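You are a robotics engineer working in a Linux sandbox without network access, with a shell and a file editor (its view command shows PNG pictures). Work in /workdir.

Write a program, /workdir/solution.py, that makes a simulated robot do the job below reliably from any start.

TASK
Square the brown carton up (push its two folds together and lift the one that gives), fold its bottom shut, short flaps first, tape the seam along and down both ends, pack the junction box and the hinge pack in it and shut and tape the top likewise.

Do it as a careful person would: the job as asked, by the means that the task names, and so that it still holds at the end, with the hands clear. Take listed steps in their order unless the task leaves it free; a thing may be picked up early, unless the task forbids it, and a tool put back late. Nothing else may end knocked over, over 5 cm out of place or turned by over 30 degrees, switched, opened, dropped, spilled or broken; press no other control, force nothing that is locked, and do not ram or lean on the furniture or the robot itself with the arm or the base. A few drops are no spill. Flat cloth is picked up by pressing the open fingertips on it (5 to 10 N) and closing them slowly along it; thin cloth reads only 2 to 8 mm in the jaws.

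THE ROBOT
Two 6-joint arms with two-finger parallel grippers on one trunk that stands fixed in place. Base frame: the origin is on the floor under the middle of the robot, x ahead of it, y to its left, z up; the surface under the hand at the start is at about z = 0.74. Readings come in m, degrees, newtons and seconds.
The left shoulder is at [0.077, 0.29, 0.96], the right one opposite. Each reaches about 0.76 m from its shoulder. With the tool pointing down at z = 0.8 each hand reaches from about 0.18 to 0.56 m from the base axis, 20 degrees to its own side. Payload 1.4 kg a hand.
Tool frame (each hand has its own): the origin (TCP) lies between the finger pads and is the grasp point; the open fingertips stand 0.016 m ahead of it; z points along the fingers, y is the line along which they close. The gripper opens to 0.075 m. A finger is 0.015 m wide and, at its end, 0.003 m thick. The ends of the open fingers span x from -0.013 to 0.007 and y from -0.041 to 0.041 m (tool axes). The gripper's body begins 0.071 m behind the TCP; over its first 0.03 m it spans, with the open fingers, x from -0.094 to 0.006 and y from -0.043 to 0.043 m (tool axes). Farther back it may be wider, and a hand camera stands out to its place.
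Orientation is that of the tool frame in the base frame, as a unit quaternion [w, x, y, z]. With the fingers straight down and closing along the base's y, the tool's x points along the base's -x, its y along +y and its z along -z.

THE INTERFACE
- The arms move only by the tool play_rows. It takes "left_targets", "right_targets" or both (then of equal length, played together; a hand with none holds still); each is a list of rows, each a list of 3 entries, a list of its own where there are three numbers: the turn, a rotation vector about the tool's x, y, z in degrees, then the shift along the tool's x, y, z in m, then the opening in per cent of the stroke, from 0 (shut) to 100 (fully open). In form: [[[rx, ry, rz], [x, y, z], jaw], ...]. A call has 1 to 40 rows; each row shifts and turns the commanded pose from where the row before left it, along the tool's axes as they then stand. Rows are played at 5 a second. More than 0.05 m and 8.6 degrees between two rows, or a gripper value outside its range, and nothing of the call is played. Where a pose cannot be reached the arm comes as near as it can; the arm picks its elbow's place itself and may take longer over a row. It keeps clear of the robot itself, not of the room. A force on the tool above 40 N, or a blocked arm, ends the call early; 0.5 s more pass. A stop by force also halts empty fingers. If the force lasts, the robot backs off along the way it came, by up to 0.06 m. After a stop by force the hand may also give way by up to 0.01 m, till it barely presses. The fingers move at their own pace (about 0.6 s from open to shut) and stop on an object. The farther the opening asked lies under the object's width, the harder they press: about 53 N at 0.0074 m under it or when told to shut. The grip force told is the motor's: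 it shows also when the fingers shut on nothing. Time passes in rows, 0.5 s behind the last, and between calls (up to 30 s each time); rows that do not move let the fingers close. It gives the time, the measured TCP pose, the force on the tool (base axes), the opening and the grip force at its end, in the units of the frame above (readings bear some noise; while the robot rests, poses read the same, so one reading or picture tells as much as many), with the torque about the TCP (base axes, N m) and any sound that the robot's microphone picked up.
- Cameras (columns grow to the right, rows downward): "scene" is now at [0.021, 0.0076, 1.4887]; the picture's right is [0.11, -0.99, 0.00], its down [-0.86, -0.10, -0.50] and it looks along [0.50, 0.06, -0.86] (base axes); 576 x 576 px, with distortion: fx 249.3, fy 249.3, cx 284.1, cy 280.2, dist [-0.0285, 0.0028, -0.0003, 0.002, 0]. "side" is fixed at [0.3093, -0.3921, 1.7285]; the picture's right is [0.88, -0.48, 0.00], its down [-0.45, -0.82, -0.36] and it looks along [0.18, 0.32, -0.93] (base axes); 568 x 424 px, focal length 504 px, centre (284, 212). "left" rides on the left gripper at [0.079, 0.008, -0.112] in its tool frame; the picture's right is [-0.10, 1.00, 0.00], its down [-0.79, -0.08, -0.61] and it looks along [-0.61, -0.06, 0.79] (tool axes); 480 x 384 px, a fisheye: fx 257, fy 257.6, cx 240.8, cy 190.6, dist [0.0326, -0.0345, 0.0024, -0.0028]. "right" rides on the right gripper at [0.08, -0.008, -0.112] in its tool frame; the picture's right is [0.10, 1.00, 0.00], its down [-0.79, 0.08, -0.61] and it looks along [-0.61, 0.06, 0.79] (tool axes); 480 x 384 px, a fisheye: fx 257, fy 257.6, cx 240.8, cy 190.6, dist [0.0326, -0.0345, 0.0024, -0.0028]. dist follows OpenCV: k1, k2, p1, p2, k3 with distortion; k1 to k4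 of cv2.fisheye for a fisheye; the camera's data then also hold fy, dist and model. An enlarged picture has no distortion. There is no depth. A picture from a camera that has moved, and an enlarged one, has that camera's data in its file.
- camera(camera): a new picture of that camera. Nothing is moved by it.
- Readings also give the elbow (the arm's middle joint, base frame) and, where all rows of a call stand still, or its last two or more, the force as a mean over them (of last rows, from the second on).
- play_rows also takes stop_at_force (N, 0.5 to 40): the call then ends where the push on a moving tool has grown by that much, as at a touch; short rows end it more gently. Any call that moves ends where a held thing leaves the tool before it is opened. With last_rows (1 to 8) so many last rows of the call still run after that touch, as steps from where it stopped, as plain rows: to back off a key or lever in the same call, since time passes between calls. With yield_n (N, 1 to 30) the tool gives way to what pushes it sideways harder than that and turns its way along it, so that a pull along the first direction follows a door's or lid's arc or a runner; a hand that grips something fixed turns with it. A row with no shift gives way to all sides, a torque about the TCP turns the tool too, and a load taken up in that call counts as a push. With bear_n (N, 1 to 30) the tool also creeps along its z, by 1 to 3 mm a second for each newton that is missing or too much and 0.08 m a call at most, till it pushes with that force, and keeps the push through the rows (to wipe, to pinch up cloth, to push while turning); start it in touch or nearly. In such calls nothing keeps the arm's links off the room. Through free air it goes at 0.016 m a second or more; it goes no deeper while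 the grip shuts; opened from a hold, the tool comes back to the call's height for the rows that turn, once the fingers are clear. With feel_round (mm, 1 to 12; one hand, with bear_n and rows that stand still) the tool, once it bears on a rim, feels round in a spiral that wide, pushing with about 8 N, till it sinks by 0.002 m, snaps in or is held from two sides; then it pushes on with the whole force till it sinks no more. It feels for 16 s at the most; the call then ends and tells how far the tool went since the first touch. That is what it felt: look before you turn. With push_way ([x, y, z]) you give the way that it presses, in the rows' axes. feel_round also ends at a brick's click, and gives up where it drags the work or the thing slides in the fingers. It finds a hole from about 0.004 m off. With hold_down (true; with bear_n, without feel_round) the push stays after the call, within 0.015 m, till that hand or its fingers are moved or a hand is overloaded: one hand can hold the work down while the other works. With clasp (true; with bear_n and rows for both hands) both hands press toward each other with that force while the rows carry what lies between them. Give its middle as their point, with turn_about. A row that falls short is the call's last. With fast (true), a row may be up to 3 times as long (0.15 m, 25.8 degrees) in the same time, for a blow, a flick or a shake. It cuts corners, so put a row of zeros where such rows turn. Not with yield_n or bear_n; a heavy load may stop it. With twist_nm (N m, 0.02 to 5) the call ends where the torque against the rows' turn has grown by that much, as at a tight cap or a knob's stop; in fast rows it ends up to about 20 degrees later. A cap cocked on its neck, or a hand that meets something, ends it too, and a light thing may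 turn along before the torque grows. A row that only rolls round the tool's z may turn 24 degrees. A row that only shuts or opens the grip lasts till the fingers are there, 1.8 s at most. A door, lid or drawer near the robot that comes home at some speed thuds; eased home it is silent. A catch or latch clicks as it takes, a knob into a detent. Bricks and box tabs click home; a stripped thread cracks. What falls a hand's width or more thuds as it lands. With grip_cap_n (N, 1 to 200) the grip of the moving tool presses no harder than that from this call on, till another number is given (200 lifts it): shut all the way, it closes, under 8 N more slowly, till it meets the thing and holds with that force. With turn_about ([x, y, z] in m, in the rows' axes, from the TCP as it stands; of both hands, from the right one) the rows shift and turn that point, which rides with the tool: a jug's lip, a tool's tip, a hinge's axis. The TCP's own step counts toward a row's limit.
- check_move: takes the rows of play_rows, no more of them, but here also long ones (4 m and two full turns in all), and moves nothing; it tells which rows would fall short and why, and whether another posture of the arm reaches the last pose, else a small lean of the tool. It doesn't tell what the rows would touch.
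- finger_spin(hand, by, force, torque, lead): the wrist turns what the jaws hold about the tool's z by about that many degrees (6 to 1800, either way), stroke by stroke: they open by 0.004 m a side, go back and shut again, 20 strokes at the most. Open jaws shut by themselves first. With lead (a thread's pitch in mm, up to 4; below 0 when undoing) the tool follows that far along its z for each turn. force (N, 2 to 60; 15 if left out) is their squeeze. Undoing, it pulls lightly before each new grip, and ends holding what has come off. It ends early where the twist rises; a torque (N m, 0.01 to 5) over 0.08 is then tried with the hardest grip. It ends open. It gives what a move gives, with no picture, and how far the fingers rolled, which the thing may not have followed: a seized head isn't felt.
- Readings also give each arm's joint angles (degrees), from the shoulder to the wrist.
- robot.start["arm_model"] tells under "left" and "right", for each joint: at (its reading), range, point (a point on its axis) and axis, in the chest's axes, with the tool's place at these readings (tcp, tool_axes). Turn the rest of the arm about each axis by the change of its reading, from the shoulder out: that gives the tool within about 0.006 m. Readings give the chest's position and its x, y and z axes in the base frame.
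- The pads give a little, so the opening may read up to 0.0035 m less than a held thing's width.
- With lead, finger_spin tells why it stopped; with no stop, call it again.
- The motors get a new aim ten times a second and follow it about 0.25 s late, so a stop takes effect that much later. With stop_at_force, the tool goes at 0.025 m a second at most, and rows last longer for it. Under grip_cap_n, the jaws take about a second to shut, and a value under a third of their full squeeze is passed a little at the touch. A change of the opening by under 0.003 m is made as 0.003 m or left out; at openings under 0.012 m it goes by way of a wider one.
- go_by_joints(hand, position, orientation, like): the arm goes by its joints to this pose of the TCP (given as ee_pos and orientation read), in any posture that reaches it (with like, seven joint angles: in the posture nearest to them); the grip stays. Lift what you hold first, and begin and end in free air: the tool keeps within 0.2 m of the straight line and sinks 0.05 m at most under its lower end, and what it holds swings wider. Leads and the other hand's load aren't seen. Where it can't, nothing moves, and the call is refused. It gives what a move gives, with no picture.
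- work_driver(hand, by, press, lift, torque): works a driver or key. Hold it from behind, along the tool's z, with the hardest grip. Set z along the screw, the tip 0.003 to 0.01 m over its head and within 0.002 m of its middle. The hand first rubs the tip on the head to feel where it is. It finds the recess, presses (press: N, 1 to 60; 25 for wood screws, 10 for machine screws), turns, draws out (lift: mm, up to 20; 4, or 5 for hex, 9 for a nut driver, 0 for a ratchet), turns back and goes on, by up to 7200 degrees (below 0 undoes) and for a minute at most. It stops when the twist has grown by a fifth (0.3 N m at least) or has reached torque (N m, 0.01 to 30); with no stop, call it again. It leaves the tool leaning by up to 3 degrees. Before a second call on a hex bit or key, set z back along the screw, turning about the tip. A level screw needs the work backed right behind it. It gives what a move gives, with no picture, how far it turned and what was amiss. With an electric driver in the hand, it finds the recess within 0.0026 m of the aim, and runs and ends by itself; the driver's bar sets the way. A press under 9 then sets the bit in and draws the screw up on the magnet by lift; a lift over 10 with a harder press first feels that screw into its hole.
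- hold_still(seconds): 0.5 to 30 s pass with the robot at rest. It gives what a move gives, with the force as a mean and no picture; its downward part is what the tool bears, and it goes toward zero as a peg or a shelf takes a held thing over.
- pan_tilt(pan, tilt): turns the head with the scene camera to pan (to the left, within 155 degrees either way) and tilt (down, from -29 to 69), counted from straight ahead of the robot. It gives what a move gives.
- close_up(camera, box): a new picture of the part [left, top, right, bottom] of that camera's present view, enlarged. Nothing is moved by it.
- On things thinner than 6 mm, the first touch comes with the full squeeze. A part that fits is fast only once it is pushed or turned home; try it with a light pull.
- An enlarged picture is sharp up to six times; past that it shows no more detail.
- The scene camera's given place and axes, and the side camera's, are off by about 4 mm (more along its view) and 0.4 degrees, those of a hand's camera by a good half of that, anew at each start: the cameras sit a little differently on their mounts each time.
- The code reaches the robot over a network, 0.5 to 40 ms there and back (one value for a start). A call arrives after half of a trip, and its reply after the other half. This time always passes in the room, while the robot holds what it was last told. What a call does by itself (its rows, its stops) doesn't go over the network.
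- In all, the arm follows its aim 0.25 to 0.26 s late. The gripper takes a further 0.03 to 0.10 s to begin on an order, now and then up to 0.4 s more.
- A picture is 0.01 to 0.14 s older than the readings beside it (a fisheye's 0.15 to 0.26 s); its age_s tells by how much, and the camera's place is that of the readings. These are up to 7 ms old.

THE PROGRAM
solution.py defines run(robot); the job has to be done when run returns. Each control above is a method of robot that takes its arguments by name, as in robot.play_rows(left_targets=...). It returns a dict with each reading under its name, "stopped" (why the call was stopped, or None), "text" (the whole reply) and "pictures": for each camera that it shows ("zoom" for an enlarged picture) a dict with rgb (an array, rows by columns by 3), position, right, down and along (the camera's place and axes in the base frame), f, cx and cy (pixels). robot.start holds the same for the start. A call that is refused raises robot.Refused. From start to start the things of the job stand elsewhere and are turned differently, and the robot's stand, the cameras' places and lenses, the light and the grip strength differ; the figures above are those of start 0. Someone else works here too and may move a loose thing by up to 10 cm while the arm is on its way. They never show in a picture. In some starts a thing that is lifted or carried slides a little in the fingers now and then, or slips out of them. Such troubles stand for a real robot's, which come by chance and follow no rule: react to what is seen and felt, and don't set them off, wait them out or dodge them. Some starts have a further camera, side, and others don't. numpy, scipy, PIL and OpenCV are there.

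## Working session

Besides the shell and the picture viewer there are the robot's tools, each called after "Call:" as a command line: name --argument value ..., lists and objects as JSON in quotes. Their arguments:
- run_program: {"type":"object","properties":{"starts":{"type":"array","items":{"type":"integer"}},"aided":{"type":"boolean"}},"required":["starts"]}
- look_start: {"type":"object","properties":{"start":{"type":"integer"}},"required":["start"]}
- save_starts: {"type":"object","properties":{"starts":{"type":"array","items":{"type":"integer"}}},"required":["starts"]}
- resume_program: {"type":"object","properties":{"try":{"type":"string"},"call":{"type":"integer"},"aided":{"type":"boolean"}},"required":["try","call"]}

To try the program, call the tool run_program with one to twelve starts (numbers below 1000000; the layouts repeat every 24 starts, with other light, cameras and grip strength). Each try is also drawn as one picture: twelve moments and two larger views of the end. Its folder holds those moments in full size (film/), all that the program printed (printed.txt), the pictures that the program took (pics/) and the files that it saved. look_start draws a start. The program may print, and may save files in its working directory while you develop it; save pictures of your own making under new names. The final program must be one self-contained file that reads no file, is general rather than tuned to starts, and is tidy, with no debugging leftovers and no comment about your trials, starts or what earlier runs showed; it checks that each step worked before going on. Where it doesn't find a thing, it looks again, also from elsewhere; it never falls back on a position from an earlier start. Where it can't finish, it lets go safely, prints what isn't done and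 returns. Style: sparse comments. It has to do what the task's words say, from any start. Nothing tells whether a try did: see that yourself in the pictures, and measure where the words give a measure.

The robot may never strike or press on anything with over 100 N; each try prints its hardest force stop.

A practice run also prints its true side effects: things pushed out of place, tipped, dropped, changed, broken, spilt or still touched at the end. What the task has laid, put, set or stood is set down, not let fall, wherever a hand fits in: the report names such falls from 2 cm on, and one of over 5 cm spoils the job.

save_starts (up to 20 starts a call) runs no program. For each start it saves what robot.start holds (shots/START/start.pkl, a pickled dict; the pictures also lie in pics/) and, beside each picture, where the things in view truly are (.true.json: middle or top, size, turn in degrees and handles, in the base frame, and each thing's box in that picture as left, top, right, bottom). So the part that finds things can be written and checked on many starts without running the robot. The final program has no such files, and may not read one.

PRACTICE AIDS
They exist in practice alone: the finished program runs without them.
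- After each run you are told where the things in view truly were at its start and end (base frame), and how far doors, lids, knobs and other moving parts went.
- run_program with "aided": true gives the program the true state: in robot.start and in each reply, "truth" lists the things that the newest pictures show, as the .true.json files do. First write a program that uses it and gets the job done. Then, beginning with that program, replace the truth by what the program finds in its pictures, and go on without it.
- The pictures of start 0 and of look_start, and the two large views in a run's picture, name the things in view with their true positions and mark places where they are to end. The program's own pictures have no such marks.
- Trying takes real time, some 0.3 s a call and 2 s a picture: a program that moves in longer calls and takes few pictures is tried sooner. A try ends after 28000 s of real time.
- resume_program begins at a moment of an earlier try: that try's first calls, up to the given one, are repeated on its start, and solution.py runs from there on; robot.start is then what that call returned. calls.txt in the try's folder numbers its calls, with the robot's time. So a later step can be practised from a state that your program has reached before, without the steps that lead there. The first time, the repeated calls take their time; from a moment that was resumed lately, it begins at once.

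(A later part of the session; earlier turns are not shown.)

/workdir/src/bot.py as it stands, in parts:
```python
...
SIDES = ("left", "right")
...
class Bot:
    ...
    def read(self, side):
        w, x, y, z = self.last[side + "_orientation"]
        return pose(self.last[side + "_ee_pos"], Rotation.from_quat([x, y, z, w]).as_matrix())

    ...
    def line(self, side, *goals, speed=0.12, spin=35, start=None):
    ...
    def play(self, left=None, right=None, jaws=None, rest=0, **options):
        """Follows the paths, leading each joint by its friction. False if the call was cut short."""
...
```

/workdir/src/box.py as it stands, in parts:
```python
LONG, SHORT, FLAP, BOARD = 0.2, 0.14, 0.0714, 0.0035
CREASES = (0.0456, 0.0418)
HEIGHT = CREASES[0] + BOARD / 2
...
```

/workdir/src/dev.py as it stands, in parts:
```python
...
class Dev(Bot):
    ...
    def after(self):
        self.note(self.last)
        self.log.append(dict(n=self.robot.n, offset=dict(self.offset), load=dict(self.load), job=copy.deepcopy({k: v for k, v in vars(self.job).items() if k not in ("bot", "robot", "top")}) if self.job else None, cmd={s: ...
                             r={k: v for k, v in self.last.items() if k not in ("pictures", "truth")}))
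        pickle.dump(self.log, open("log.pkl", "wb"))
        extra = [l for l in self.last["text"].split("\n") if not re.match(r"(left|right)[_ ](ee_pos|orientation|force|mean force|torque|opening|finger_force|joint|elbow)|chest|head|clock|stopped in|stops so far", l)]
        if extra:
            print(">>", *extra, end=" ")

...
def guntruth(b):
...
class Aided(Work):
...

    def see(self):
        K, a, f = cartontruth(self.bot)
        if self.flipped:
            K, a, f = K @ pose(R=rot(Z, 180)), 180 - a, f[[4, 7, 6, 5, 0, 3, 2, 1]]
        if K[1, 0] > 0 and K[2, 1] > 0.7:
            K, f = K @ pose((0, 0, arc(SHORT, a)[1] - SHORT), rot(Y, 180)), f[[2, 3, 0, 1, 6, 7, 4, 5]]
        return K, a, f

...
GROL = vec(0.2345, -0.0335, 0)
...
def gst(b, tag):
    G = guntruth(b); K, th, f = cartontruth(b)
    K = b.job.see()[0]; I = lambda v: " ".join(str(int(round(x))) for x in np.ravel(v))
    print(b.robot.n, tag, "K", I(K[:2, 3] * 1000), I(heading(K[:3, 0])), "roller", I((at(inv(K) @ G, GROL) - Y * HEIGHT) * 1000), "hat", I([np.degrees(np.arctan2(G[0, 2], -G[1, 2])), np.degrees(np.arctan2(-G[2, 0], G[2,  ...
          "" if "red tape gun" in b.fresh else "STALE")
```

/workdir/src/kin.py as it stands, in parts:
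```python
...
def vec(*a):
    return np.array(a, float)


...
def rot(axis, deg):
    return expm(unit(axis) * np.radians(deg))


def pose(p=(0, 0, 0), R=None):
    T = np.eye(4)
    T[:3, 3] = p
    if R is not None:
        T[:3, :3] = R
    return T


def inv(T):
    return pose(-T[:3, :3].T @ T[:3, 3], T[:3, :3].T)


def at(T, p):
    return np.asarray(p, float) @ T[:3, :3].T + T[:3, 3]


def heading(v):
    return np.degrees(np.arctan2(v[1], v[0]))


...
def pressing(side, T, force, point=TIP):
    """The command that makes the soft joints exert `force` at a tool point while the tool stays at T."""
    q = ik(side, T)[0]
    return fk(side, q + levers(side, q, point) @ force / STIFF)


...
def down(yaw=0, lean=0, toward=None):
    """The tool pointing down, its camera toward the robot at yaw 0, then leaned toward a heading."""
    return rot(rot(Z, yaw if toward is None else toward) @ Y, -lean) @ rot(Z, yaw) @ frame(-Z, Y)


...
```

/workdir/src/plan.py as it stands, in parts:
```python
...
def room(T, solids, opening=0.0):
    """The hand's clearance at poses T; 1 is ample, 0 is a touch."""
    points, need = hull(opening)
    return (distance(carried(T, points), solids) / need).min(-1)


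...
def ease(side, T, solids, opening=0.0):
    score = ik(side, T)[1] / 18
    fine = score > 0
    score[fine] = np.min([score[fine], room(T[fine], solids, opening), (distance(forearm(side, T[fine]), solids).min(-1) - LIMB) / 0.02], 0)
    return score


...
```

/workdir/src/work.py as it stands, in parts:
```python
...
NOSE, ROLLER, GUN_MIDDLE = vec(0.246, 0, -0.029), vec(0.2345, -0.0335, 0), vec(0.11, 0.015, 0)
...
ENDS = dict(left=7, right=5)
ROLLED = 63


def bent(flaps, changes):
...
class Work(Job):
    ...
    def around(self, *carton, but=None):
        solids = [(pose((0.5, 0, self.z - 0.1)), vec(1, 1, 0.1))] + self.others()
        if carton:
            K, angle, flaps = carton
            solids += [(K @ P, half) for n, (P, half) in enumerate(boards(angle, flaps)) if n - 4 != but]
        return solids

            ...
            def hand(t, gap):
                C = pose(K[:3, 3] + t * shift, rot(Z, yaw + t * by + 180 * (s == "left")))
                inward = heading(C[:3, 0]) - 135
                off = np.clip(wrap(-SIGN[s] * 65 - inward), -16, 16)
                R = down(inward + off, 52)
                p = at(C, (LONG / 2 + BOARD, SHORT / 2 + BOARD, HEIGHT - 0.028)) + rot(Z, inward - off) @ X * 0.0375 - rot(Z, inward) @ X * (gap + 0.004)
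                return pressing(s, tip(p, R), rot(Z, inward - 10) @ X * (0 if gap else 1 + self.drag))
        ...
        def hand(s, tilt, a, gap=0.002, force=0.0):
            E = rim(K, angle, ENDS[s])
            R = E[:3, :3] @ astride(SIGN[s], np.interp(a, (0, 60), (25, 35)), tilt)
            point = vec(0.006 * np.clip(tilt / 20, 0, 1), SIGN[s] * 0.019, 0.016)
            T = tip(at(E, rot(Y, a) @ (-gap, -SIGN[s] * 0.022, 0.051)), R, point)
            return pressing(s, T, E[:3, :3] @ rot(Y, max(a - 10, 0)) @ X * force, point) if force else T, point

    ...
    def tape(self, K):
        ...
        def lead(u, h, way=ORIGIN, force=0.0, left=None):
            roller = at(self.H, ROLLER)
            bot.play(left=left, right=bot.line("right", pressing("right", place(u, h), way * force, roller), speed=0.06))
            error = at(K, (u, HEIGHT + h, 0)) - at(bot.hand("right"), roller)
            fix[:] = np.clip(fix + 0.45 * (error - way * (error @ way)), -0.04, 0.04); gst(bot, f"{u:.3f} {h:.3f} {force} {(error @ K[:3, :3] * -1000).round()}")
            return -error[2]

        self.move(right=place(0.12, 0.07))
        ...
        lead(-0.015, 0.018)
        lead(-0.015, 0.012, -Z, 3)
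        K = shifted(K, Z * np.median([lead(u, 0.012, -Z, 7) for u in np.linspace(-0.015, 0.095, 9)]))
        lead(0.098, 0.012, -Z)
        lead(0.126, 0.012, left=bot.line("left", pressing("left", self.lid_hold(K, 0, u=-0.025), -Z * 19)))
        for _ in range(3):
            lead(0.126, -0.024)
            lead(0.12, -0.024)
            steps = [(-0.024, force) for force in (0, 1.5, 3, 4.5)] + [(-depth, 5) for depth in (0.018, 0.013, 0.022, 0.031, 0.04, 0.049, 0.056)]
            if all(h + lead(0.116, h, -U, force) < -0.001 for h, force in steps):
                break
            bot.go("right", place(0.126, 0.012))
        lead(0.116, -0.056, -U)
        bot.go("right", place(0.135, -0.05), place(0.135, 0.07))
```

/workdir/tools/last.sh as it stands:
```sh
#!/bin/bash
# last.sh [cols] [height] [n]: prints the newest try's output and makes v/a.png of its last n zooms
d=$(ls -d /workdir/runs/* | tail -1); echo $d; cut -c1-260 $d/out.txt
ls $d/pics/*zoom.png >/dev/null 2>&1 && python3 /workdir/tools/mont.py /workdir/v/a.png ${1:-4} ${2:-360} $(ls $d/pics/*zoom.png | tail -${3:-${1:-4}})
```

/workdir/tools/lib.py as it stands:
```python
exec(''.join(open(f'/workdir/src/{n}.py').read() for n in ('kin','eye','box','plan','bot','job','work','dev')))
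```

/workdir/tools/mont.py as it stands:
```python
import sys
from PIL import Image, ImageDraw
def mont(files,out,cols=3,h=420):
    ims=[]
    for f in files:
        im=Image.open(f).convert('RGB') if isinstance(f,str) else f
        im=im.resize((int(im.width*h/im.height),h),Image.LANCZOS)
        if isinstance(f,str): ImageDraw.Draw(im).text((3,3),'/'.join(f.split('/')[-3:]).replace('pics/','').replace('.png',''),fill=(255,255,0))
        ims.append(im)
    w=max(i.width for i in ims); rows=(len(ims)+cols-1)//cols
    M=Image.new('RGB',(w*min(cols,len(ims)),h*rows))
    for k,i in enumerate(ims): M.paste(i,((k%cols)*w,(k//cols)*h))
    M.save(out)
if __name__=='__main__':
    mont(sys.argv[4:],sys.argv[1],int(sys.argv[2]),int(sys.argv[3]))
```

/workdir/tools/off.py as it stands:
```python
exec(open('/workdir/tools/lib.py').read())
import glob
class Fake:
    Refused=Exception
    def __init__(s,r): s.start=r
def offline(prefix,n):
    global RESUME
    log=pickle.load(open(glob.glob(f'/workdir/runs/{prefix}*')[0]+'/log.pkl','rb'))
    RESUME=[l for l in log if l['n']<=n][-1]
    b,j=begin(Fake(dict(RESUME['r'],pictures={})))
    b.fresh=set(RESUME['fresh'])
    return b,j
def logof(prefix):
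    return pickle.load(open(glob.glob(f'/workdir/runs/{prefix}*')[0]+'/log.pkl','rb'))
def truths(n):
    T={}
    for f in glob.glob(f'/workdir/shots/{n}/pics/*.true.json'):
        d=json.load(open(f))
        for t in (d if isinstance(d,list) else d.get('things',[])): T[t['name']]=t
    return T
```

Call:
resume_program --try "086_start10" --call 116 --aided true

```text
start 10: the program ran to its end; ended at 399 s after 105 calls; force stops 0; side effects: none; picture: runs/089_start10/film.png
truly, at the start (base frame, m): brown carton middle [0.485, -0.015, 0.75], turned -84.0 degrees; junction box middle [0.399, 0.188, 0.769], turned -84.0 degrees; brown carton inside top [0.446, -0.019, 0.822], turned -84.0 degrees; hinge pack middle [0.544, 0.283, 0.765], turned 23.0 degrees; brown carton right bottom flap middle [0.425, -0.192, 0.753], turned to -0.0 degrees (shut 90.0, open 0.0); red tape gun middle [0.555, -0.399, 0.777], turned 6.0 degrees; brown carton back bottom flap middle [0.418, -0.162, 0.759], turned to 0.0 degrees (shut 90.0, open 0.0); brown carton back wall middle [0.499, -0.154, 0.759], turned to 178.0 degrees (shut 90.0, open 0.0)
truly, at the end (base frame, m): brown carton middle [0.509, -0.023, 0.865], turned 81.0 degrees; junction box middle [0.392, 0.347, 0.769], turned -85.0 degrees; brown carton inside top [0.438, -0.012, 0.904], turned 81.0 degrees; hinge pack middle [0.544, 0.283, 0.765], turned 23.0 degrees; brown carton right bottom flap middle [0.447, 0.055, 0.906], turned to 90.8 degrees (shut 90.0, open 0.0); brown carton back bottom flap middle [0.403, -0.003, 0.91], turned to 90.3 degrees (shut 90.0, open 0.0); brown carton front bottom flap middle [0.474, -0.018, 0.91], turned to 90.3 degrees (shut 90.0,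 open 0.0); brown carton left bottom flap middle [0.429, -0.076, 0.907], turned to 90.0 degrees (shut 90.0, open 0.0); brown carton right wall middle [0.453, 0.09, 0.865], turned to 88.3 degrees (shut 90.0, open 0.0); brown carton back wall middle [0.367, 0.002, 0.865], turned to 91.7 degrees (shut 90.0, open 0.0); red tape gun middle [0.563, -0.405, 0.777], turned 6.0 degrees; brown carton left wall middle [0.423, -0.111, 0.865], turned to 88.3 degrees (shut 90.0, open 0.0); brown carton right top flap middle [0.453, 0.09, 0.787], turned to 1.0 degrees (shut 90.0, open 0.0); brown carton back top flap middle [0.369, 0.002, 0.784], turned to 1.9 degrees (shut 90.0, open 0.0); brown carton front top flap middle [0.509, -0.023, 0.784], turned to -0.7 degrees (shut 90.0, open 0.0); brown carton left top flap middle [0.423, -0.112, 0.787], turned to -1.2 degrees (shut 90.0, open 0.0)
truly, parts that move: brown carton right bottom flap turns from 90 (shut) to 0 (open) degrees: -0 at the start, -0 to 90.9 on the way, 90.8 at the end; brown carton back bottom flap turns from 90 (shut) to 0 (open) degrees: 0 at the start, 0 to 90.4 on the way, 90.3 at the end; brown carton back wall turns from 90 (shut) to 0 (open) degrees: 178 at the start, 91.7 to 178 on the way, 91.7 at the end; brown carton left bottom flap turns from 90 (shut) to 0 (open) degrees: 90 at the start, 90 to 90.1 on the way, 90 at the end; brown carton left wall turns from 90 (shut) to 0 (open) degrees: 88.3 at the start, 88.3 to 88.3 on the way, 88.3 at the end; brown carton front bottom flap turns from 90 (shut) to 0 (open) degrees: 90.2 at the start, 90.2 to 90.4 on the way, 90.3 at the end; brown carton right wall turns from 90 (shut) to 0 (open) degrees: 88.3 at the start, 88.3 to 88.3 on the way, 88.3 at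 the end; brown carton left top flap turns from 90 (shut) to 0 (open) degrees: -1.2 at the start, -1.2 to -1.2 on the way, -1.2 at the end
```

```bash
cd /workdir; tools/last.sh 2 400 | cut -c1-150
```

```text
/workdir/runs/089_start10
122 lifted K 426 -49 -107 roller 276 -25 -404 hat 100 92 53 F 0 0 -5 
124 over K 426 -49 -107 roller -15 28 6 hat 69 36 91 F 0 0 -2 
125 -0.015 0.018 0.0 [ 0. -5.  5.] K 426 -49 -107 roller -15 13 8 hat 69 35 92 F 0 -1 -1 
>> heard: rip 126 -0.015 0.012 3 [ 2. -3.  1.] K 426 -49 -107 roller -15 12 3 hat 69 35 91 F 1 1 2 
127 -0.015 0.012 7 [ 5. -8.  2.] K 426 -49 -107 roller -15 11 5 hat 69 35 91 F 1 0 6 
128 -0.001 0.012 7 [ 0. -7.  2.] K 426 -49 -107 roller -7 12 7 hat 70 35 91 F 2 1 5 
>> heard: rip 129 0.013 0.012 7 [-1. -7.  4.] K 426 -49 -107 roller 4 13 7 hat 70 34 91 F 0 2 1 
130 0.026 0.012 7 [-0. -7.  4.] K 426 -49 -107 roller 21 11 6 hat 70 35 91 F -1 2 1 
131 0.040 0.012 7 [-3. -7.  3.] K 426 -49 -107 roller 32 12 5 hat 70 34 92 F 0 2 1 
>> heard: rip 132 0.054 0.012 7 [-2. -7.  1.] K 426 -49 -107 roller 47 12 4 hat 70 34 92 F -1 2 2 
>> heard: rip 133 0.068 0.012 7 [ 1. -7. -2.] K 426 -49 -107 roller 64 12 1 hat 69 34 92 F 0 2 0 
134 0.081 0.012 7 [ 2. -7. -4.] K 426 -49 -107 roller 79 11 -2 hat 69 35 91 F 0 3 1 
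>> heard: rip 135 0.095 0.012 7 [ 1. -8. -4.] K 426 -49 -107 roller 92 11 -1 hat 69 34 91 F 0 3 1 
136 0.098 0.012 0.0 [  1.   4. -11.] K 426 -49 -107 roller 98 11 -8 hat 68 35 90 F 1 0 -2 
137 0.126 0.012 0.0 [ 7. -8. -8.] K 426 -49 -107 roller 134 -2 -5 hat 67 36 91 F 0 2 -7 
138 0.126 -0.024 0.0 [ 0. -4.  3.] K 426 -49 -107 roller 127 -32 5 hat 67 35 92 F 1 -3 -2 
139 0.120 -0.024 0.0 [-4.  4.  0.] K 426 -49 -107 roller 118 -26 1 hat 68 35 90 F -1 -2 -2 
140 0.116 -0.024 0 [-0.  1. -2.] K 426 -49 -107 roller 117 -28 0 hat 68 35 90 F 0 -3 -3 
141 0.116 -0.024 1.5 [-3.  2. -1.] K 426 -49 -107 roller 117 -30 3 hat 68 36 91 F 1 -3 -4 
142 0.116 -0.024 3 [-5.  3.  4.] K 426 -49 -107 roller 117 -31 5 hat 67 35 92 F 2 -4 -2 
>> heard: rip 143 0.116 -0.024 4.5 [-7.  3.  6.] K 426 -49 -107 roller 118 -35 9 hat 68 36 92 F -1 -3 -2 
144 0.116 -0.018 5 [-8. -1.  6.] K 426 -49 -107 roller 117 -33 9 hat 68 36 93 F -4 -2 -6 
145 0.116 -0.013 5 [-8. -2.  5.] K 426 -49 -107 roller 117 -28 5 hat 68 36 92 F -4 -3 -7 
146 0.116 -0.022 5 [-7.  0.  4.] K 426 -49 -107 roller 117 -35 6 hat 68 36 93 F -3 -4 -2 
>> heard: rip 147 0.116 -0.031 5 [-7. -0.  2.] K 426 -49 -107 roller 117 -45 1 hat 68 36 92 F -2 -6 -2 
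148 0.116 -0.040 5 [-7.  1. -1.] K 426 -49 -107 roller 117 -52 -2 hat 68 36 91 F -3 -7 -2 
149 0.116 -0.049 5 [-7.  2. -2.] K 426 -49 -107 roller 117 -60 -4 hat 68 36 91 F -3 -7 -2 
150 0.116 -0.056 5 [-7.  1. -2.] K 426 -49 -107 roller 118 -69 -4 hat 68 36 91 F -2 -6 -1 
151 0.116 -0.056 0.0 [ 2. -4. -9.] K 426 -49 -107 roller 121 -69 -10 hat 68 37 90 F 1 -1 -3 
>> heard: snap 155 nose K 426 -49 -107 roller 284 -141 -397 hat 98 92 53 F -1 -1 0 
157 laid K 426 -49 -107 roller 288 -138 -386 hat 8 2 1 F -4 0 6 
[160] free K[0.416 -0.043 0.865] ypr[-103 0 -90] th 88 FRBL [90 91 90 90 2 1 -1 -1]
  margin left 36.0
  margin right 3.0
[163] ready K[0.416 -0.043 0.865] ypr[-103 0 -90] th 88 L[-120 -18 -84] F[4 -2 -1] o74.9 R[122 -15 85] F[-6 1 0] o74.9
[164] clamped K[0.41 -0.043 0.865] ypr[-107 0 -90] th 88 L[-80 -24 -43] F[-4 4 2] o74.9 R[82 -19 51] F[5 -2 0] o74.9
[165] moved K[0.444 -0.03 0.865] ypr[-111 0 -90] th 88 L[-79 -22 -46] F[-4 1 0] o74.9 R[81 -18 51] F[-5 -1 0] o74.9
[166] centred -108 [0.45 -0.03 0. ] K[0.444 -0.03 0.865] ypr[-111 0 -90] th 88 L[-115 -17 -85] F[3 -1 -1] o74.9 R[119 -17 93] F[-3 0 -1] o74.9
  att left 0.92 [-0.1 -0.9 -0.3] [ 0.2  0.3 -0.9]
  att right 0.96 [ 0.2  0.9 -0.3] [-0.4 -0.3 -0.9]
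[167] ready K[0.444 -0.03 0.865] ypr[-111 0 -90] th 88 L[-130 -21 -42] F[-2 0 1] o33.3 R[129 -17 41] F[4 -1 -1] o0.0
[168] turned -42 K[0.439 -0.026 0.865] ypr[-41 0 -90] th 88 L[-125 -20 -35] F[3 -3 -1] o0.0 R[137 -19 34] F[-6 0 1] o0.0
  att left 1.0 [ 0.2 -1.  -0.2] [-0.3  0.1 -0.9]
  att right 1.0 [ 0.2  0.9 -0.3] [-0.8  0.3  0.5]
[169] ready K[0.439 -0.026 0.865] ypr[-41 0 -90] th 88 L[-59 -14 99] F[1 -1 0] o0.0 R[50 -19 -100] F[3 -2 -2] o0.0
[170] turned 48 K[0.443 -0.013 0.865] ypr[51 0 -90] th 88 L[-63 -20 99] F[1 -1 -2] o0.0 R[37 -21 -114] F[-4 0 0] o0.0
  att left 1.0 [ 0.1 -0.9 -0.5] [-0.5  0.4 -0.8]
  att right 1.0 [ 0.3  0.9 -0.3] [-0.  -0.4 -0.9]
[171] ready K[0.443 -0.013 0.865] ypr[51 0 -90] th 88 L[131 -16 43] F[0 0 1] o0.0 R[-135 -15 -33] F[0 0 2] o0.0
[172] turned -103 K[0.449 -0.016 0.865] ypr[78 0 -90] th 88 L[134 -21 43] F[-4 -1 0] o0.0 R[-129 -20 -31] F[2 0 -2] o0.0
[173] over K[0.449 -0.016 0.865] ypr[78 0 -90] th 88 L[61 -141 -3] F[0 -1 -1] o74.6
[174] astride K[0.449 -0.016 0.865] ypr[78 0 -90] th 88 L[64 -87 -1] F[0 0 2] o74.6
[175] on K[0.449 -0.016 0.865] ypr[78 0 -90] th 88 L[70 -49 5] F[0 0 5] o56.6
[176] on K[0.449 -0.016 0.865] ypr[78 0 -90] th 88 L[68 -43 6] F[0 0 20] o41.6
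182 lifted K 449 -16 -102 roller 347 -25 -377 hat 95 88 52 F 0 -1 -5 
184 over K 449 -16 -102 roller -13 28 -3 hat 73 36 91 F 0 0 -1 
185 -0.015 0.018 0.0 [ 2. -6.  1.] K 449 -16 -102 roller -13 11 6 hat 74 36 91 F 2 0 -2 
>> heard: rip 186 -0.015 0.012 3 [ 4. -4.  1.] K 449 -16 -102 roller -15 12 3 hat 75 35 90 F 1 1 3 
187 -0.015 0.012 7 [ 5. -8.  3.] K 449 -16 -102 roller -16 13 3 hat 75 35 90 F 0 -2 5 
>> heard: rip 188 -0.001 0.012 7 [-1. -8.  3.] K 449 -16 -102 roller -9 11 6 hat 75 35 90 F 2 1 4 
189 0.013 0.012 7 [-2. -8.  6.] K 449 -16 -102 roller 5 11 10 hat 76 35 91 F 2 2 4 
190 0.026 0.012 7 [-2. -8.  7.] K 449 -16 -102 roller 18 11 9 hat 76 34 91 F -1 2 1 
>> heard: rip 191 0.040 0.012 7 [-4. -7.  5.] K 449 -16 -102 roller 30 12 9 hat 76 34 92 F 0 2 2 
>> heard: rip 192 0.054 0.012 7 [-3. -8.  3.] K 449 -16 -102 roller 46 11 6 hat 75 34 92 F -1 2 1 
193 0.068 0.012 7 [-0. -8. -0.] K 449 -16 -102 roller 60 13 4 hat 75 33 92 F -2 3 1 
>> heard: rip 194 0.081 0.012 7 [ 1. -8. -3.] K 449 -16 -102 roller 77 12 3 hat 75 34 92 F -1 3 1 
195 0.095 0.012 7 [ 2. -8. -5.] K 449 -16 -102 roller 91 12 -1 hat 75 34 91 F -2 3 1 
196 0.098 0.012 0.0 [  1.   5. -10.] K 449 -16 -102 roller 98 12 -7 hat 74 35 90 F 2 -1 -2 
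197 0.126 0.012 0.0 [  7. -10.  -7.] K 449 -16 -102 roller 134 -4 -5 hat 73 36 91 F -2 3 -6 
198 0.126 -0.024 0.0 [ 2. -3.  0.] K 449 -16 -102 roller 128 -30 2 hat 73 35 92 F 1 -2 -3 
199 0.120 -0.024 0.0 [-4.  5. -1.] K 449 -16 -102 roller 118 -25 1 hat 73 35 91 F 1 -2 -2 
200 0.116 -0.024 0 [ 0.  1. -2.] K 449 -16 -102 roller 117 -29 0 hat 73 35 91 F 1 -3 -2 
201 0.116 -0.024 1.5 [-2.  3.  0.] K 449 -16 -102 roller 116 -27 0 hat 73 35 91 F 2 -4 -2 
202 0.116 -0.024 3 [-3.  2.  3.] K 449 -16 -102 roller 118 -30 1 hat 73 35 91 F 1 -4 -3 
>> heard: rip 203 0.116 -0.024 4.5 [-6.  1.  6.] K 449 -16 -102 roller 116 -34 4 hat 72 36 92 F -2 -4 -3 
204 0.116 -0.018 5 [-8. -3.  7.] K 449 -16 -102 roller 116 -34 5 hat 72 36 93 F -3 -4 -7 
205 0.116 -0.013 5 [-8. -2.  4.] K 449 -16 -102 roller 117 -29 1 hat 73 36 92 F -3 -3 -6 
206 0.116 -0.022 5 [-8.  2.  1.] K 449 -16 -102 roller 118 -32 -1 hat 73 36 92 F -2 -6 -2 
>> heard: rip 207 0.116 -0.031 5 [-8.  2.  0.] K 449 -16 -102 roller 117 -42 -2 hat 73 36 92 F -1 -6 -2 
208 0.116 -0.040 5 [-7.  1. -1.] K 449 -16 -102 roller 117 -52 -4 hat 72 36 92 F -2 -6 -2 
209 0.116 -0.049 5 [-7.  1. -1.] K 449 -16 -102 roller 117 -60 -4 hat 72 36 92 F -2 -5 -1 
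210 0.116 -0.056 5 [-7.  1. -1.] K 449 -16 -102 roller 117 -68 -2 hat 73 36 92 F -2 -5 -2 
211 0.116 -0.056 0.0 [ 0. -3. -7.] K 449 -16 -102 roller 120 -69 -7 hat 73 37 91 F -1 1 -4 
>> heard: snap 215 nose K 449 -16 -102 roller 356 -140 -354 hat 98 92 53 F 0 0 -1 
217 laid K 449 -16 -102 roller 361 -140 -341 hat 18 11 0 F -4 1 6 
[220] free K[0.438 -0.01 0.865] ypr[81 0 -90] th 88 
```

View /workdir/v/a.png

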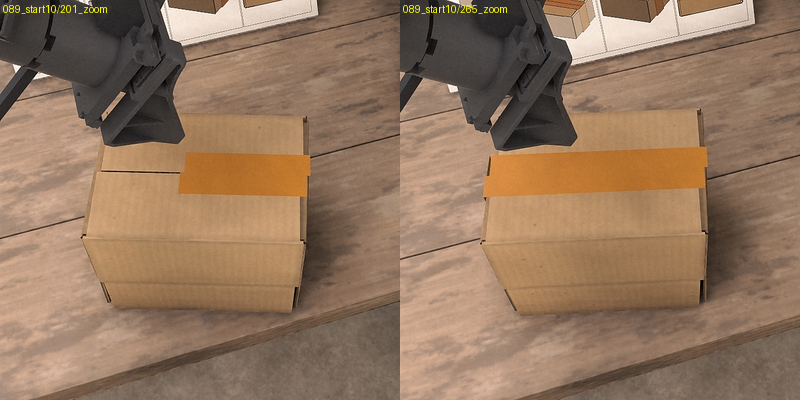

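```bash
cd /workdir; python3 - <<'E'
s=open('src/work.py').read()
s=s.replace('''            roller = at(self.H, ROLLER)
            bot.play(left=left, right=bot.line("right", pressing("right", place(u, h), way * force, roller), speed=0.06))
            error = at(K, (u, HEIGHT + h, 0)) - at(bot.hand("right"), roller)
            fix[:] = np.clip(fix + 0.45 * (error - way * (error @ way)), -0.04, 0.04); gst(bot, f"{u:.3f} {h:.3f} {force} {(error @ K[:3, :3] * -1000).round()}")
''','''            roller = at(self.H, ROLLER)
            T = pressing("right", place(u, h), way * force, roller)
            bot.play(left=left, right=bot.line("right", T, speed=0.06))
            error = at(K, (u, HEIGHT + h, 0)) - at(bot.hand("right") + FLEX * (place(u, h) - T), roller)
            fix[:] = np.clip(fix + 0.45 * (error - way * (error @ way)), -0.04, 0.04); gs(bot, error @ K[:3, :3] * -1000)
''')
s=s.replace("ROLLED = 63\n","ROLLED = 63\nFLEX = 0.09\n")
s=s.replace("(0.018, 0.013, 0.022, 0.031, 0.04, 0.049, 0.056)","(0.018, 0.012, 0.01, 0.02, 0.03, 0.04, 0.048, 0.055)")
s+='''
    def grasps(self, half):
        """Poses of the tool across the width of a thing, in the thing's axes, and what each costs."""
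        options = [(along, lean, flip) for along in (0, -0.012, 0.012, -0.024, 0.024) for lean in range(-24, 50, 6) for flip in (0, 180)]
        poses = [pose(R=rot(Z, flip)) @ pose((along, 0, half[2] - 0.007 - abs(lean) / 8000), down(0, lean)) for along, lean, flip in options]
        return np.array(poses), np.array([abs(along) * 12 + abs(lean) / 300 for along, lean, _ in options]), options

    def slots(self, K, half, far):
        """Poses of a thing on the carton's floor along its far or near wall, leaned to give the fingers room."""
        floor = pose(at(K, -Y * (CREASES[1] - BOARD / 2)), rot(Z, heading(K[:3, 0])))
        return [floor @ pose((u, far * (0.033 - half[1]), 0.003), rot(X, far * lean)) @ pose((0, far * half[1], half[2]))
                for u in (-0.03, -0.022) for lean in (12, 16, 20)]
'''
open('src/work.py','w').write(s)
s=open('src/dev.py').read()
s+='''
def gs(b, e):
    G = guntruth(b); K = b.job.truly()[0]; I = lambda v: " ".join(str(int(round(x))) for x in np.ravel(v))
    print("(" + I((at(inv(K) @ G, GROL) - Y * HEIGHT) * 1000), "|", I(e) + ")", end="")

'''
s=s.replace("    def see(self):\n        K, a, f = cartontruth","    def see(self):\n        return self.truly()\n\n    def truly(self):\n        K, a, f = cartontruth").replace("K = b.job.see()[0]","K = b.job.truly()[0]")
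s=s.replace('print(">>", *extra, end=" ")','print(*[e.replace("heard: ", "*") for e in extra], end=" ")')
open('src/dev.py','w').write(s)
E
cat > /tmp/t.py <<'E'
exec(open('/workdir/tools/off.py').read())
b,j=offline('079',323); j.flipped=False
K,a,f=j.see(); print(K.round(2),a,f)
half=vec(0.102,0.054,0.042)/2
G,cost,opt=j.grasps(half)
for yaw in (-108,-90,-60,-30):
  for x,y in ((0.43,0),(0.47,-0.03),(0.47,0.03),(0.5,0.05),(0.47,-0.1)):
    K=pose((x,y,j.z+HEIGHT),rot(Z,yaw)@rot(X,90))
    out=[]
    for side in SIDES:
      for far in (1,-1):
        S=j.slots(K,half,far)
        sc=np.array([ease(side,P@G,j.around(K,90,f),0.062) for P in S])
        i,k=np.unravel_index(sc.argmax(),sc.shape); out.append(f"{side[0]}{far:+d} {sc.max():5.2f} {i} {str(opt[k]):18}")
    print(yaw,x,y,*out)
E
python3 /tmp/t.py
```

```text
[[-0.59  0.   -0.81  0.43]
 [-0.81 -0.    0.59 -0.01]
 [ 0.    1.    0.    0.8 ]
 [ 0.    0.    0.    1.  ]] 87.9 [90.4 90.5 90.3 97.1  0.  -1.1  1.7  1.2]
-108 0.43 0 l+1  0.63 2 (0.012, 0, 0)      l-1  0.14 4 (0.024, 18, 0)     r+1  0.48 1 (-0.024, 12, 180)  r-1  0.43 1 (-0.024, 12, 180) 
-108 0.47 -0.03 l+1  0.63 2 (0.012, 0, 0)      l-1  0.01 0 (0.024, 0, 180)    r+1  0.48 1 (-0.024, 12, 180)  r-1  0.30 1 (-0.012, 18, 180) 
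-108 0.47 0.03 l+1  0.63 2 (0.012, 0, 0)      l-1  0.03 4 (0, 18, 0)         r+1  0.48 1 (-0.024, 12, 180)  r-1  0.25 1 (-0.012, 30, 180) 
-108 0.5 0.05 l+1  0.63 2 (0.012, 0, 0)      l-1  0.03 0 (0.024, 0, 180)    r+1  0.25 4 (0, 24, 180)       r-1  0.20 4 (0, 36, 180)      
-108 0.47 -0.1 l+1  0.53 2 (-0.012, 6, 0)     l-1 -0.02 3 (0, 48, 0)         r+1  0.48 1 (-0.024, 12, 180)  r-1  0.43 1 (-0.024, 12, 180) 
-90 0.43 0 l+1  0.63 2 (0.012, 0, 0)      l-1  0.38 4 (-0.024, 18, 0)    r+1  0.48 1 (-0.024, 12, 180)  r-1  0.37 1 (-0.024, 12, 180) 
-90 0.47 -0.03 l+1  0.63 2 (0.012, 0, 0)      l-1  0.34 1 (-0.012, 24, 0)    r+1  0.48 1 (-0.024, 12, 180)  r-1  0.25 4 (0, 24, 180)      
-90 0.47 0.03 l+1  0.63 2 (0.012, 0, 0)      l-1  0.28 1 (-0.012, 18, 0)    r+1  0.48 1 (-0.024, 12, 180)  r-1  0.20 4 (0, 36, 180)      
-90 0.5 0.05 l+1  0.63 2 (0.012, 0, 0)      l-1  0.23 1 (0.024, 24, 0)     r+1  0.34 2 (-0.024, 12, 180)  r-1  0.12 4 (-0.012, 42, 180) 
-90 0.47 -0.1 l+1  0.43 1 (-0.024, 18, 0)    l-1  0.16 1 (0.012, 36, 0)     r+1  0.48 1 (-0.024, 12, 180)  r-1  0.26 1 (-0.012, 18, 180) 
-60 0.43 0 l+1  0.63 2 (0.012, 0, 0)      l-1  0.46 4 (0.012, 6, 0)      r+1  0.63 2 (0.012, 0, 0)      r-1  0.03 1 (0.024, 18, 180)  
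-60 0.47 -0.03 l+1  0.58 5 (-0.024, 0, 0)     l-1  0.40 1 (-0.024, 12, 0)    r+1  0.63 2 (0.012, 0, 0)      r-1  0.02 0 (-0.012, 0, 0)    
-60 0.47 0.03 l+1  0.63 2 (0.012, 0, 0)      l-1  0.46 1 (-0.012, 6, 0)     r+1  0.63 2 (0.012, 0, 0)      r-1 -0.17 0 (0.024, 48, 180)  
-60 0.5 0.05 l+1  0.63 2 (0.012, 0, 0)      l-1  0.43 1 (0, 12, 0)         r+1  0.63 2 (0.012, 0, 0)      r-1 -1.17 0 (0.024, 48, 180)  
-60 0.47 -0.1 l+1  0.43 4 (-0.024, 18, 0)    l-1  0.39 1 (-0.024, 18, 0)    r+1  0.63 2 (0.012, 0, 0)      r-1  0.03 0 (0.024, 0, 180)   
-30 0.43 0 l+1  0.58 2 (0.024, 6, 0)      l-1  0.63 2 (0.012, 0, 0)      r+1  0.63 2 (0.012, 0, 0)      r-1  0.14 4 (0.024, 18, 0)    
-30 0.47 -0.03 l+1  0.43 1 (-0.024, 18, 0)    l-1  0.53 2 (-0.012, 6, 0)     r+1  0.63 2 (0.012, 0, 0)      r-1  0.22 4 (0.012, 18, 0)    
-30 0.47 0.03 l+1  0.53 2 (-0.012, 6, 0)     l-1  0.61 2 (0.024, 6, 0)      r+1  0.63 2 (0.012, 0, 0)      r-1  0.03 0 (0.024, 0, 180)   
-30 0.5 0.05 l+1  0.53 2 (-0.012, 6, 0)     l-1  0.53 2 (-0.012, 6, 0)     r+1  0.59 5 (-0.024, 0, 0)     r-1 -0.21 0 (0, 48, 0)        
-30 0.47 -0.1 l+1  0.43 1 (-0.024, 18, 0)    l-1  0.40 1 (-0.024, 12, 0)    r+1  0.63 2 (0.012, 0, 0)      r-1  0.28 1 (-0.012, 18, 0)   
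```

```bash
cd /workdir; cat > /tmp/t.py <<'E'
exec(open('/workdir/tools/off.py').read())
b,j=offline('079',323)
for n in range(24):
    T=truths(n); out=[]
    c=T.get("brown carton inside") or T.get("brown carton"); g=T.get("red tape gun")
    for name in ("junction box","hinge pack"):
        if name not in T: out.append(f"{name[0]} unseen".ljust(50)); continue
        t=T[name]; half=vec(*t["size"])/2; P=pose(t["centre"],rot(Z,t["yaw"])); z=t["foot_top_z"][0]
        opt=[(al,lean,flip,skew) for al in (0,-0.012,-0.024) for lean in range(-24,75,6) for flip in (0,180) for skew in (0,-18,18)]
        G=np.array([P@pose(R=rot(Z,flip))@pose((al,0,half[2]-0.01),down(skew,lean)) for al,lean,flip,skew in opt])
        sc=np.minimum(ease("left",G,[(pose((0.5,0,z-0.1)),vec(1,1,0.1))],0.075),0.6)-[abs(o[0])*2+abs(o[1])/500+abs(o[3])/100 for o in opt]
        out.append(f"{name[0]} {t['centre'][0]:.2f} {t['centre'][1]:5.2f} {t['yaw']:4.0f} {sc.max():5.2f} {opt[sc.argmax()]}".ljust(50))
    print(f"{n:2d}",*out, "c",np.round((c.get("top") or c["centre"])[:2],2),int(c["yaw"]), "g",np.round(g["handles"][0][:2],2) if g else None)
E
python3 /tmp/t.py
```

```text
 0 j 0.46  0.15   44  0.60 (0, 0, 0, 0)               h 0.56  0.11  101  0.54 (0, 30, 180, 0)            c [ 0.42 -0.11] -97 g [ 0.39 -0.45]
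 1 j 0.50  0.09  120  0.59 (0, 6, 180, 0)             h 0.62  0.17 -166  0.54 (0, 30, 180, 0)            c [ 0.58 -0.22] -9 g None
 2 j 0.46  0.09   -3  0.60 (0, 0, 0, 0)               h 0.57  0.05   57  0.18 (0, 48, 0, -18)            c [ 0.41 -0.11] -91 g [ 0.33 -0.53]
 3 j 0.49  0.12   33  0.60 (0, 0, 0, 0)               h 0.59  0.16  -89  0.35 (0, 36, 0, 18)             c [ 0.48 -0.13] -80 g [ 0.47 -0.5 ]
 4 j 0.41  0.20 -165  0.60 (0, 0, 180, 0)             h 0.58  0.19 -120  0.56 (0, -18, 0, 0)             c [ 0.46 -0.1 ] -59 g [ 0.46 -0.37]
 5 j 0.48  0.09  159  0.59 (0, 6, 180, 0)             h 0.63  0.10 -151  0.50 (0, 48, 180, 0)            c [ 0.41 -0.13] -101 g [ 0.34 -0.54]
 6 j 0.56 -0.00 -119 -0.42 (0, 72, 0, 18)             h 0.67 -0.05  -93 -0.81 (-0.024, 72, 0, 18)        c [ 0.5  -0.21] -124 g None
 7 j 0.45 -0.06  105  0.55 (0, 24, 180, 0)            h 0.61 -0.02   84  0.00 (0, 54, 180, 18)           c [ 0.44 -0.27] -92 g None
 8 j 0.34  0.32  -11  0.60 (0, 0, 0, 0)               h 0.44  0.36  -83  0.60 (0, 0, 0, 0)               c [0.39 0.09] -33 g None
 9 j 0.47  0.14   92  0.60 (0, 0, 0, 0)               h 0.57  0.19  -95  0.42 (0, -6, 180, 0)            c [ 0.46 -0.03] -104 g [ 0.43 -0.5 ]
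10 j 0.40  0.19  -84  0.60 (0, 0, 0, 0)               h 0.54  0.28   23  0.59 (0, 6, 0, 0)               c [ 0.45 -0.02] -84 g [ 0.46 -0.43]
11 j 0.44  0.07   -9  0.60 (0, 0, 0, 0)               h 0.55  0.01   42  0.35 (0, 36, 0, -18)            c [ 0.32 -0.23] -115 g [ 0.28 -0.58]
12 j 0.51  0.02  -85  0.56 (0, 18, 0, 0)              h 0.65  0.10   86 -0.50 (0, 54, 180, 18)           c [ 0.51 -0.16] -120 g [ 0.42 -0.52]
13 j 0.41  0.08 -131  0.60 (0, 0, 0, 0)               h 0.59  0.08 -113 -0.31 (0, 54, 180, -18)          c [ 0.48 -0.19] -68 g None
14 j 0.37  0.15 -108  0.60 (0, 0, 0, 0)               h 0.49  0.15   26  0.60 (0, 0, 0, 0)               c [ 0.45 -0.17] -112 g [ 0.45 -0.56]
15 j 0.49  0.12   64  0.60 (0, 0, 0, 0)               h 0.61  0.14  145  0.54 (0, 30, 180, 0)            c [ 0.43 -0.15] -87 g [ 0.35 -0.5 ]
16 j 0.54 -0.06  119  0.53 (0, 36, 180, 0)            h 0.70 -0.04  114 -0.35 (-0.024, 60, 180, 18)      c [ 0.48 -0.31] -68 g None
17 j 0.43  0.15   65  0.60 (0, 0, 0, 0)               h 0.57  0.17   31  0.56 (0, 18, 0, 0)              c [ 0.46 -0.15] -88 g [ 0.42 -0.56]
18 j 0.33  0.09    3  0.60 (0, 0, 0, 0)               h 0.48  0.09  113  0.60 (0, 0, 180, 0)             c [ 0.31 -0.11] -71 g [ 0.22 -0.5 ]
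19 j 0.36  0.21  -91  0.60 (0, 0, 0, 0)               h 0.48  0.17   53  0.60 (0, 0, 0, 0)               c [ 0.36 -0.02] -95 g [ 0.42 -0.52]
20 j 0.50  0.09   63  0.60 (0, 0, 0, 0)               h 0.68  0.09 -127 -0.37 (0, 66, 180, -18)          c [ 0.51 -0.11] -121 g [ 0.36 -0.54]
21 j 0.34  0.14    1  0.60 (0, 0, 0, 0)               h 0.48  0.15   95  0.60 (0, 0, 180, 0)             c [ 0.38 -0.06] -122 g [ 0.35 -0.49]
22 j 0.47  0.18   28  0.60 (0, 0, 0, 0)               h 0.61  0.17 -123  0.35 (0, 36, 180, -18)          c [ 0.4  -0.17] -38 g [ 0.32 -0.48]
23 j 0.51  0.00 -160  0.55 (0, 24, 180, 0)            h 0.62 -0.04 -118 -1.85 (0, 72, 0, 18)             c [ 0.4  -0.18] -75 g None
```

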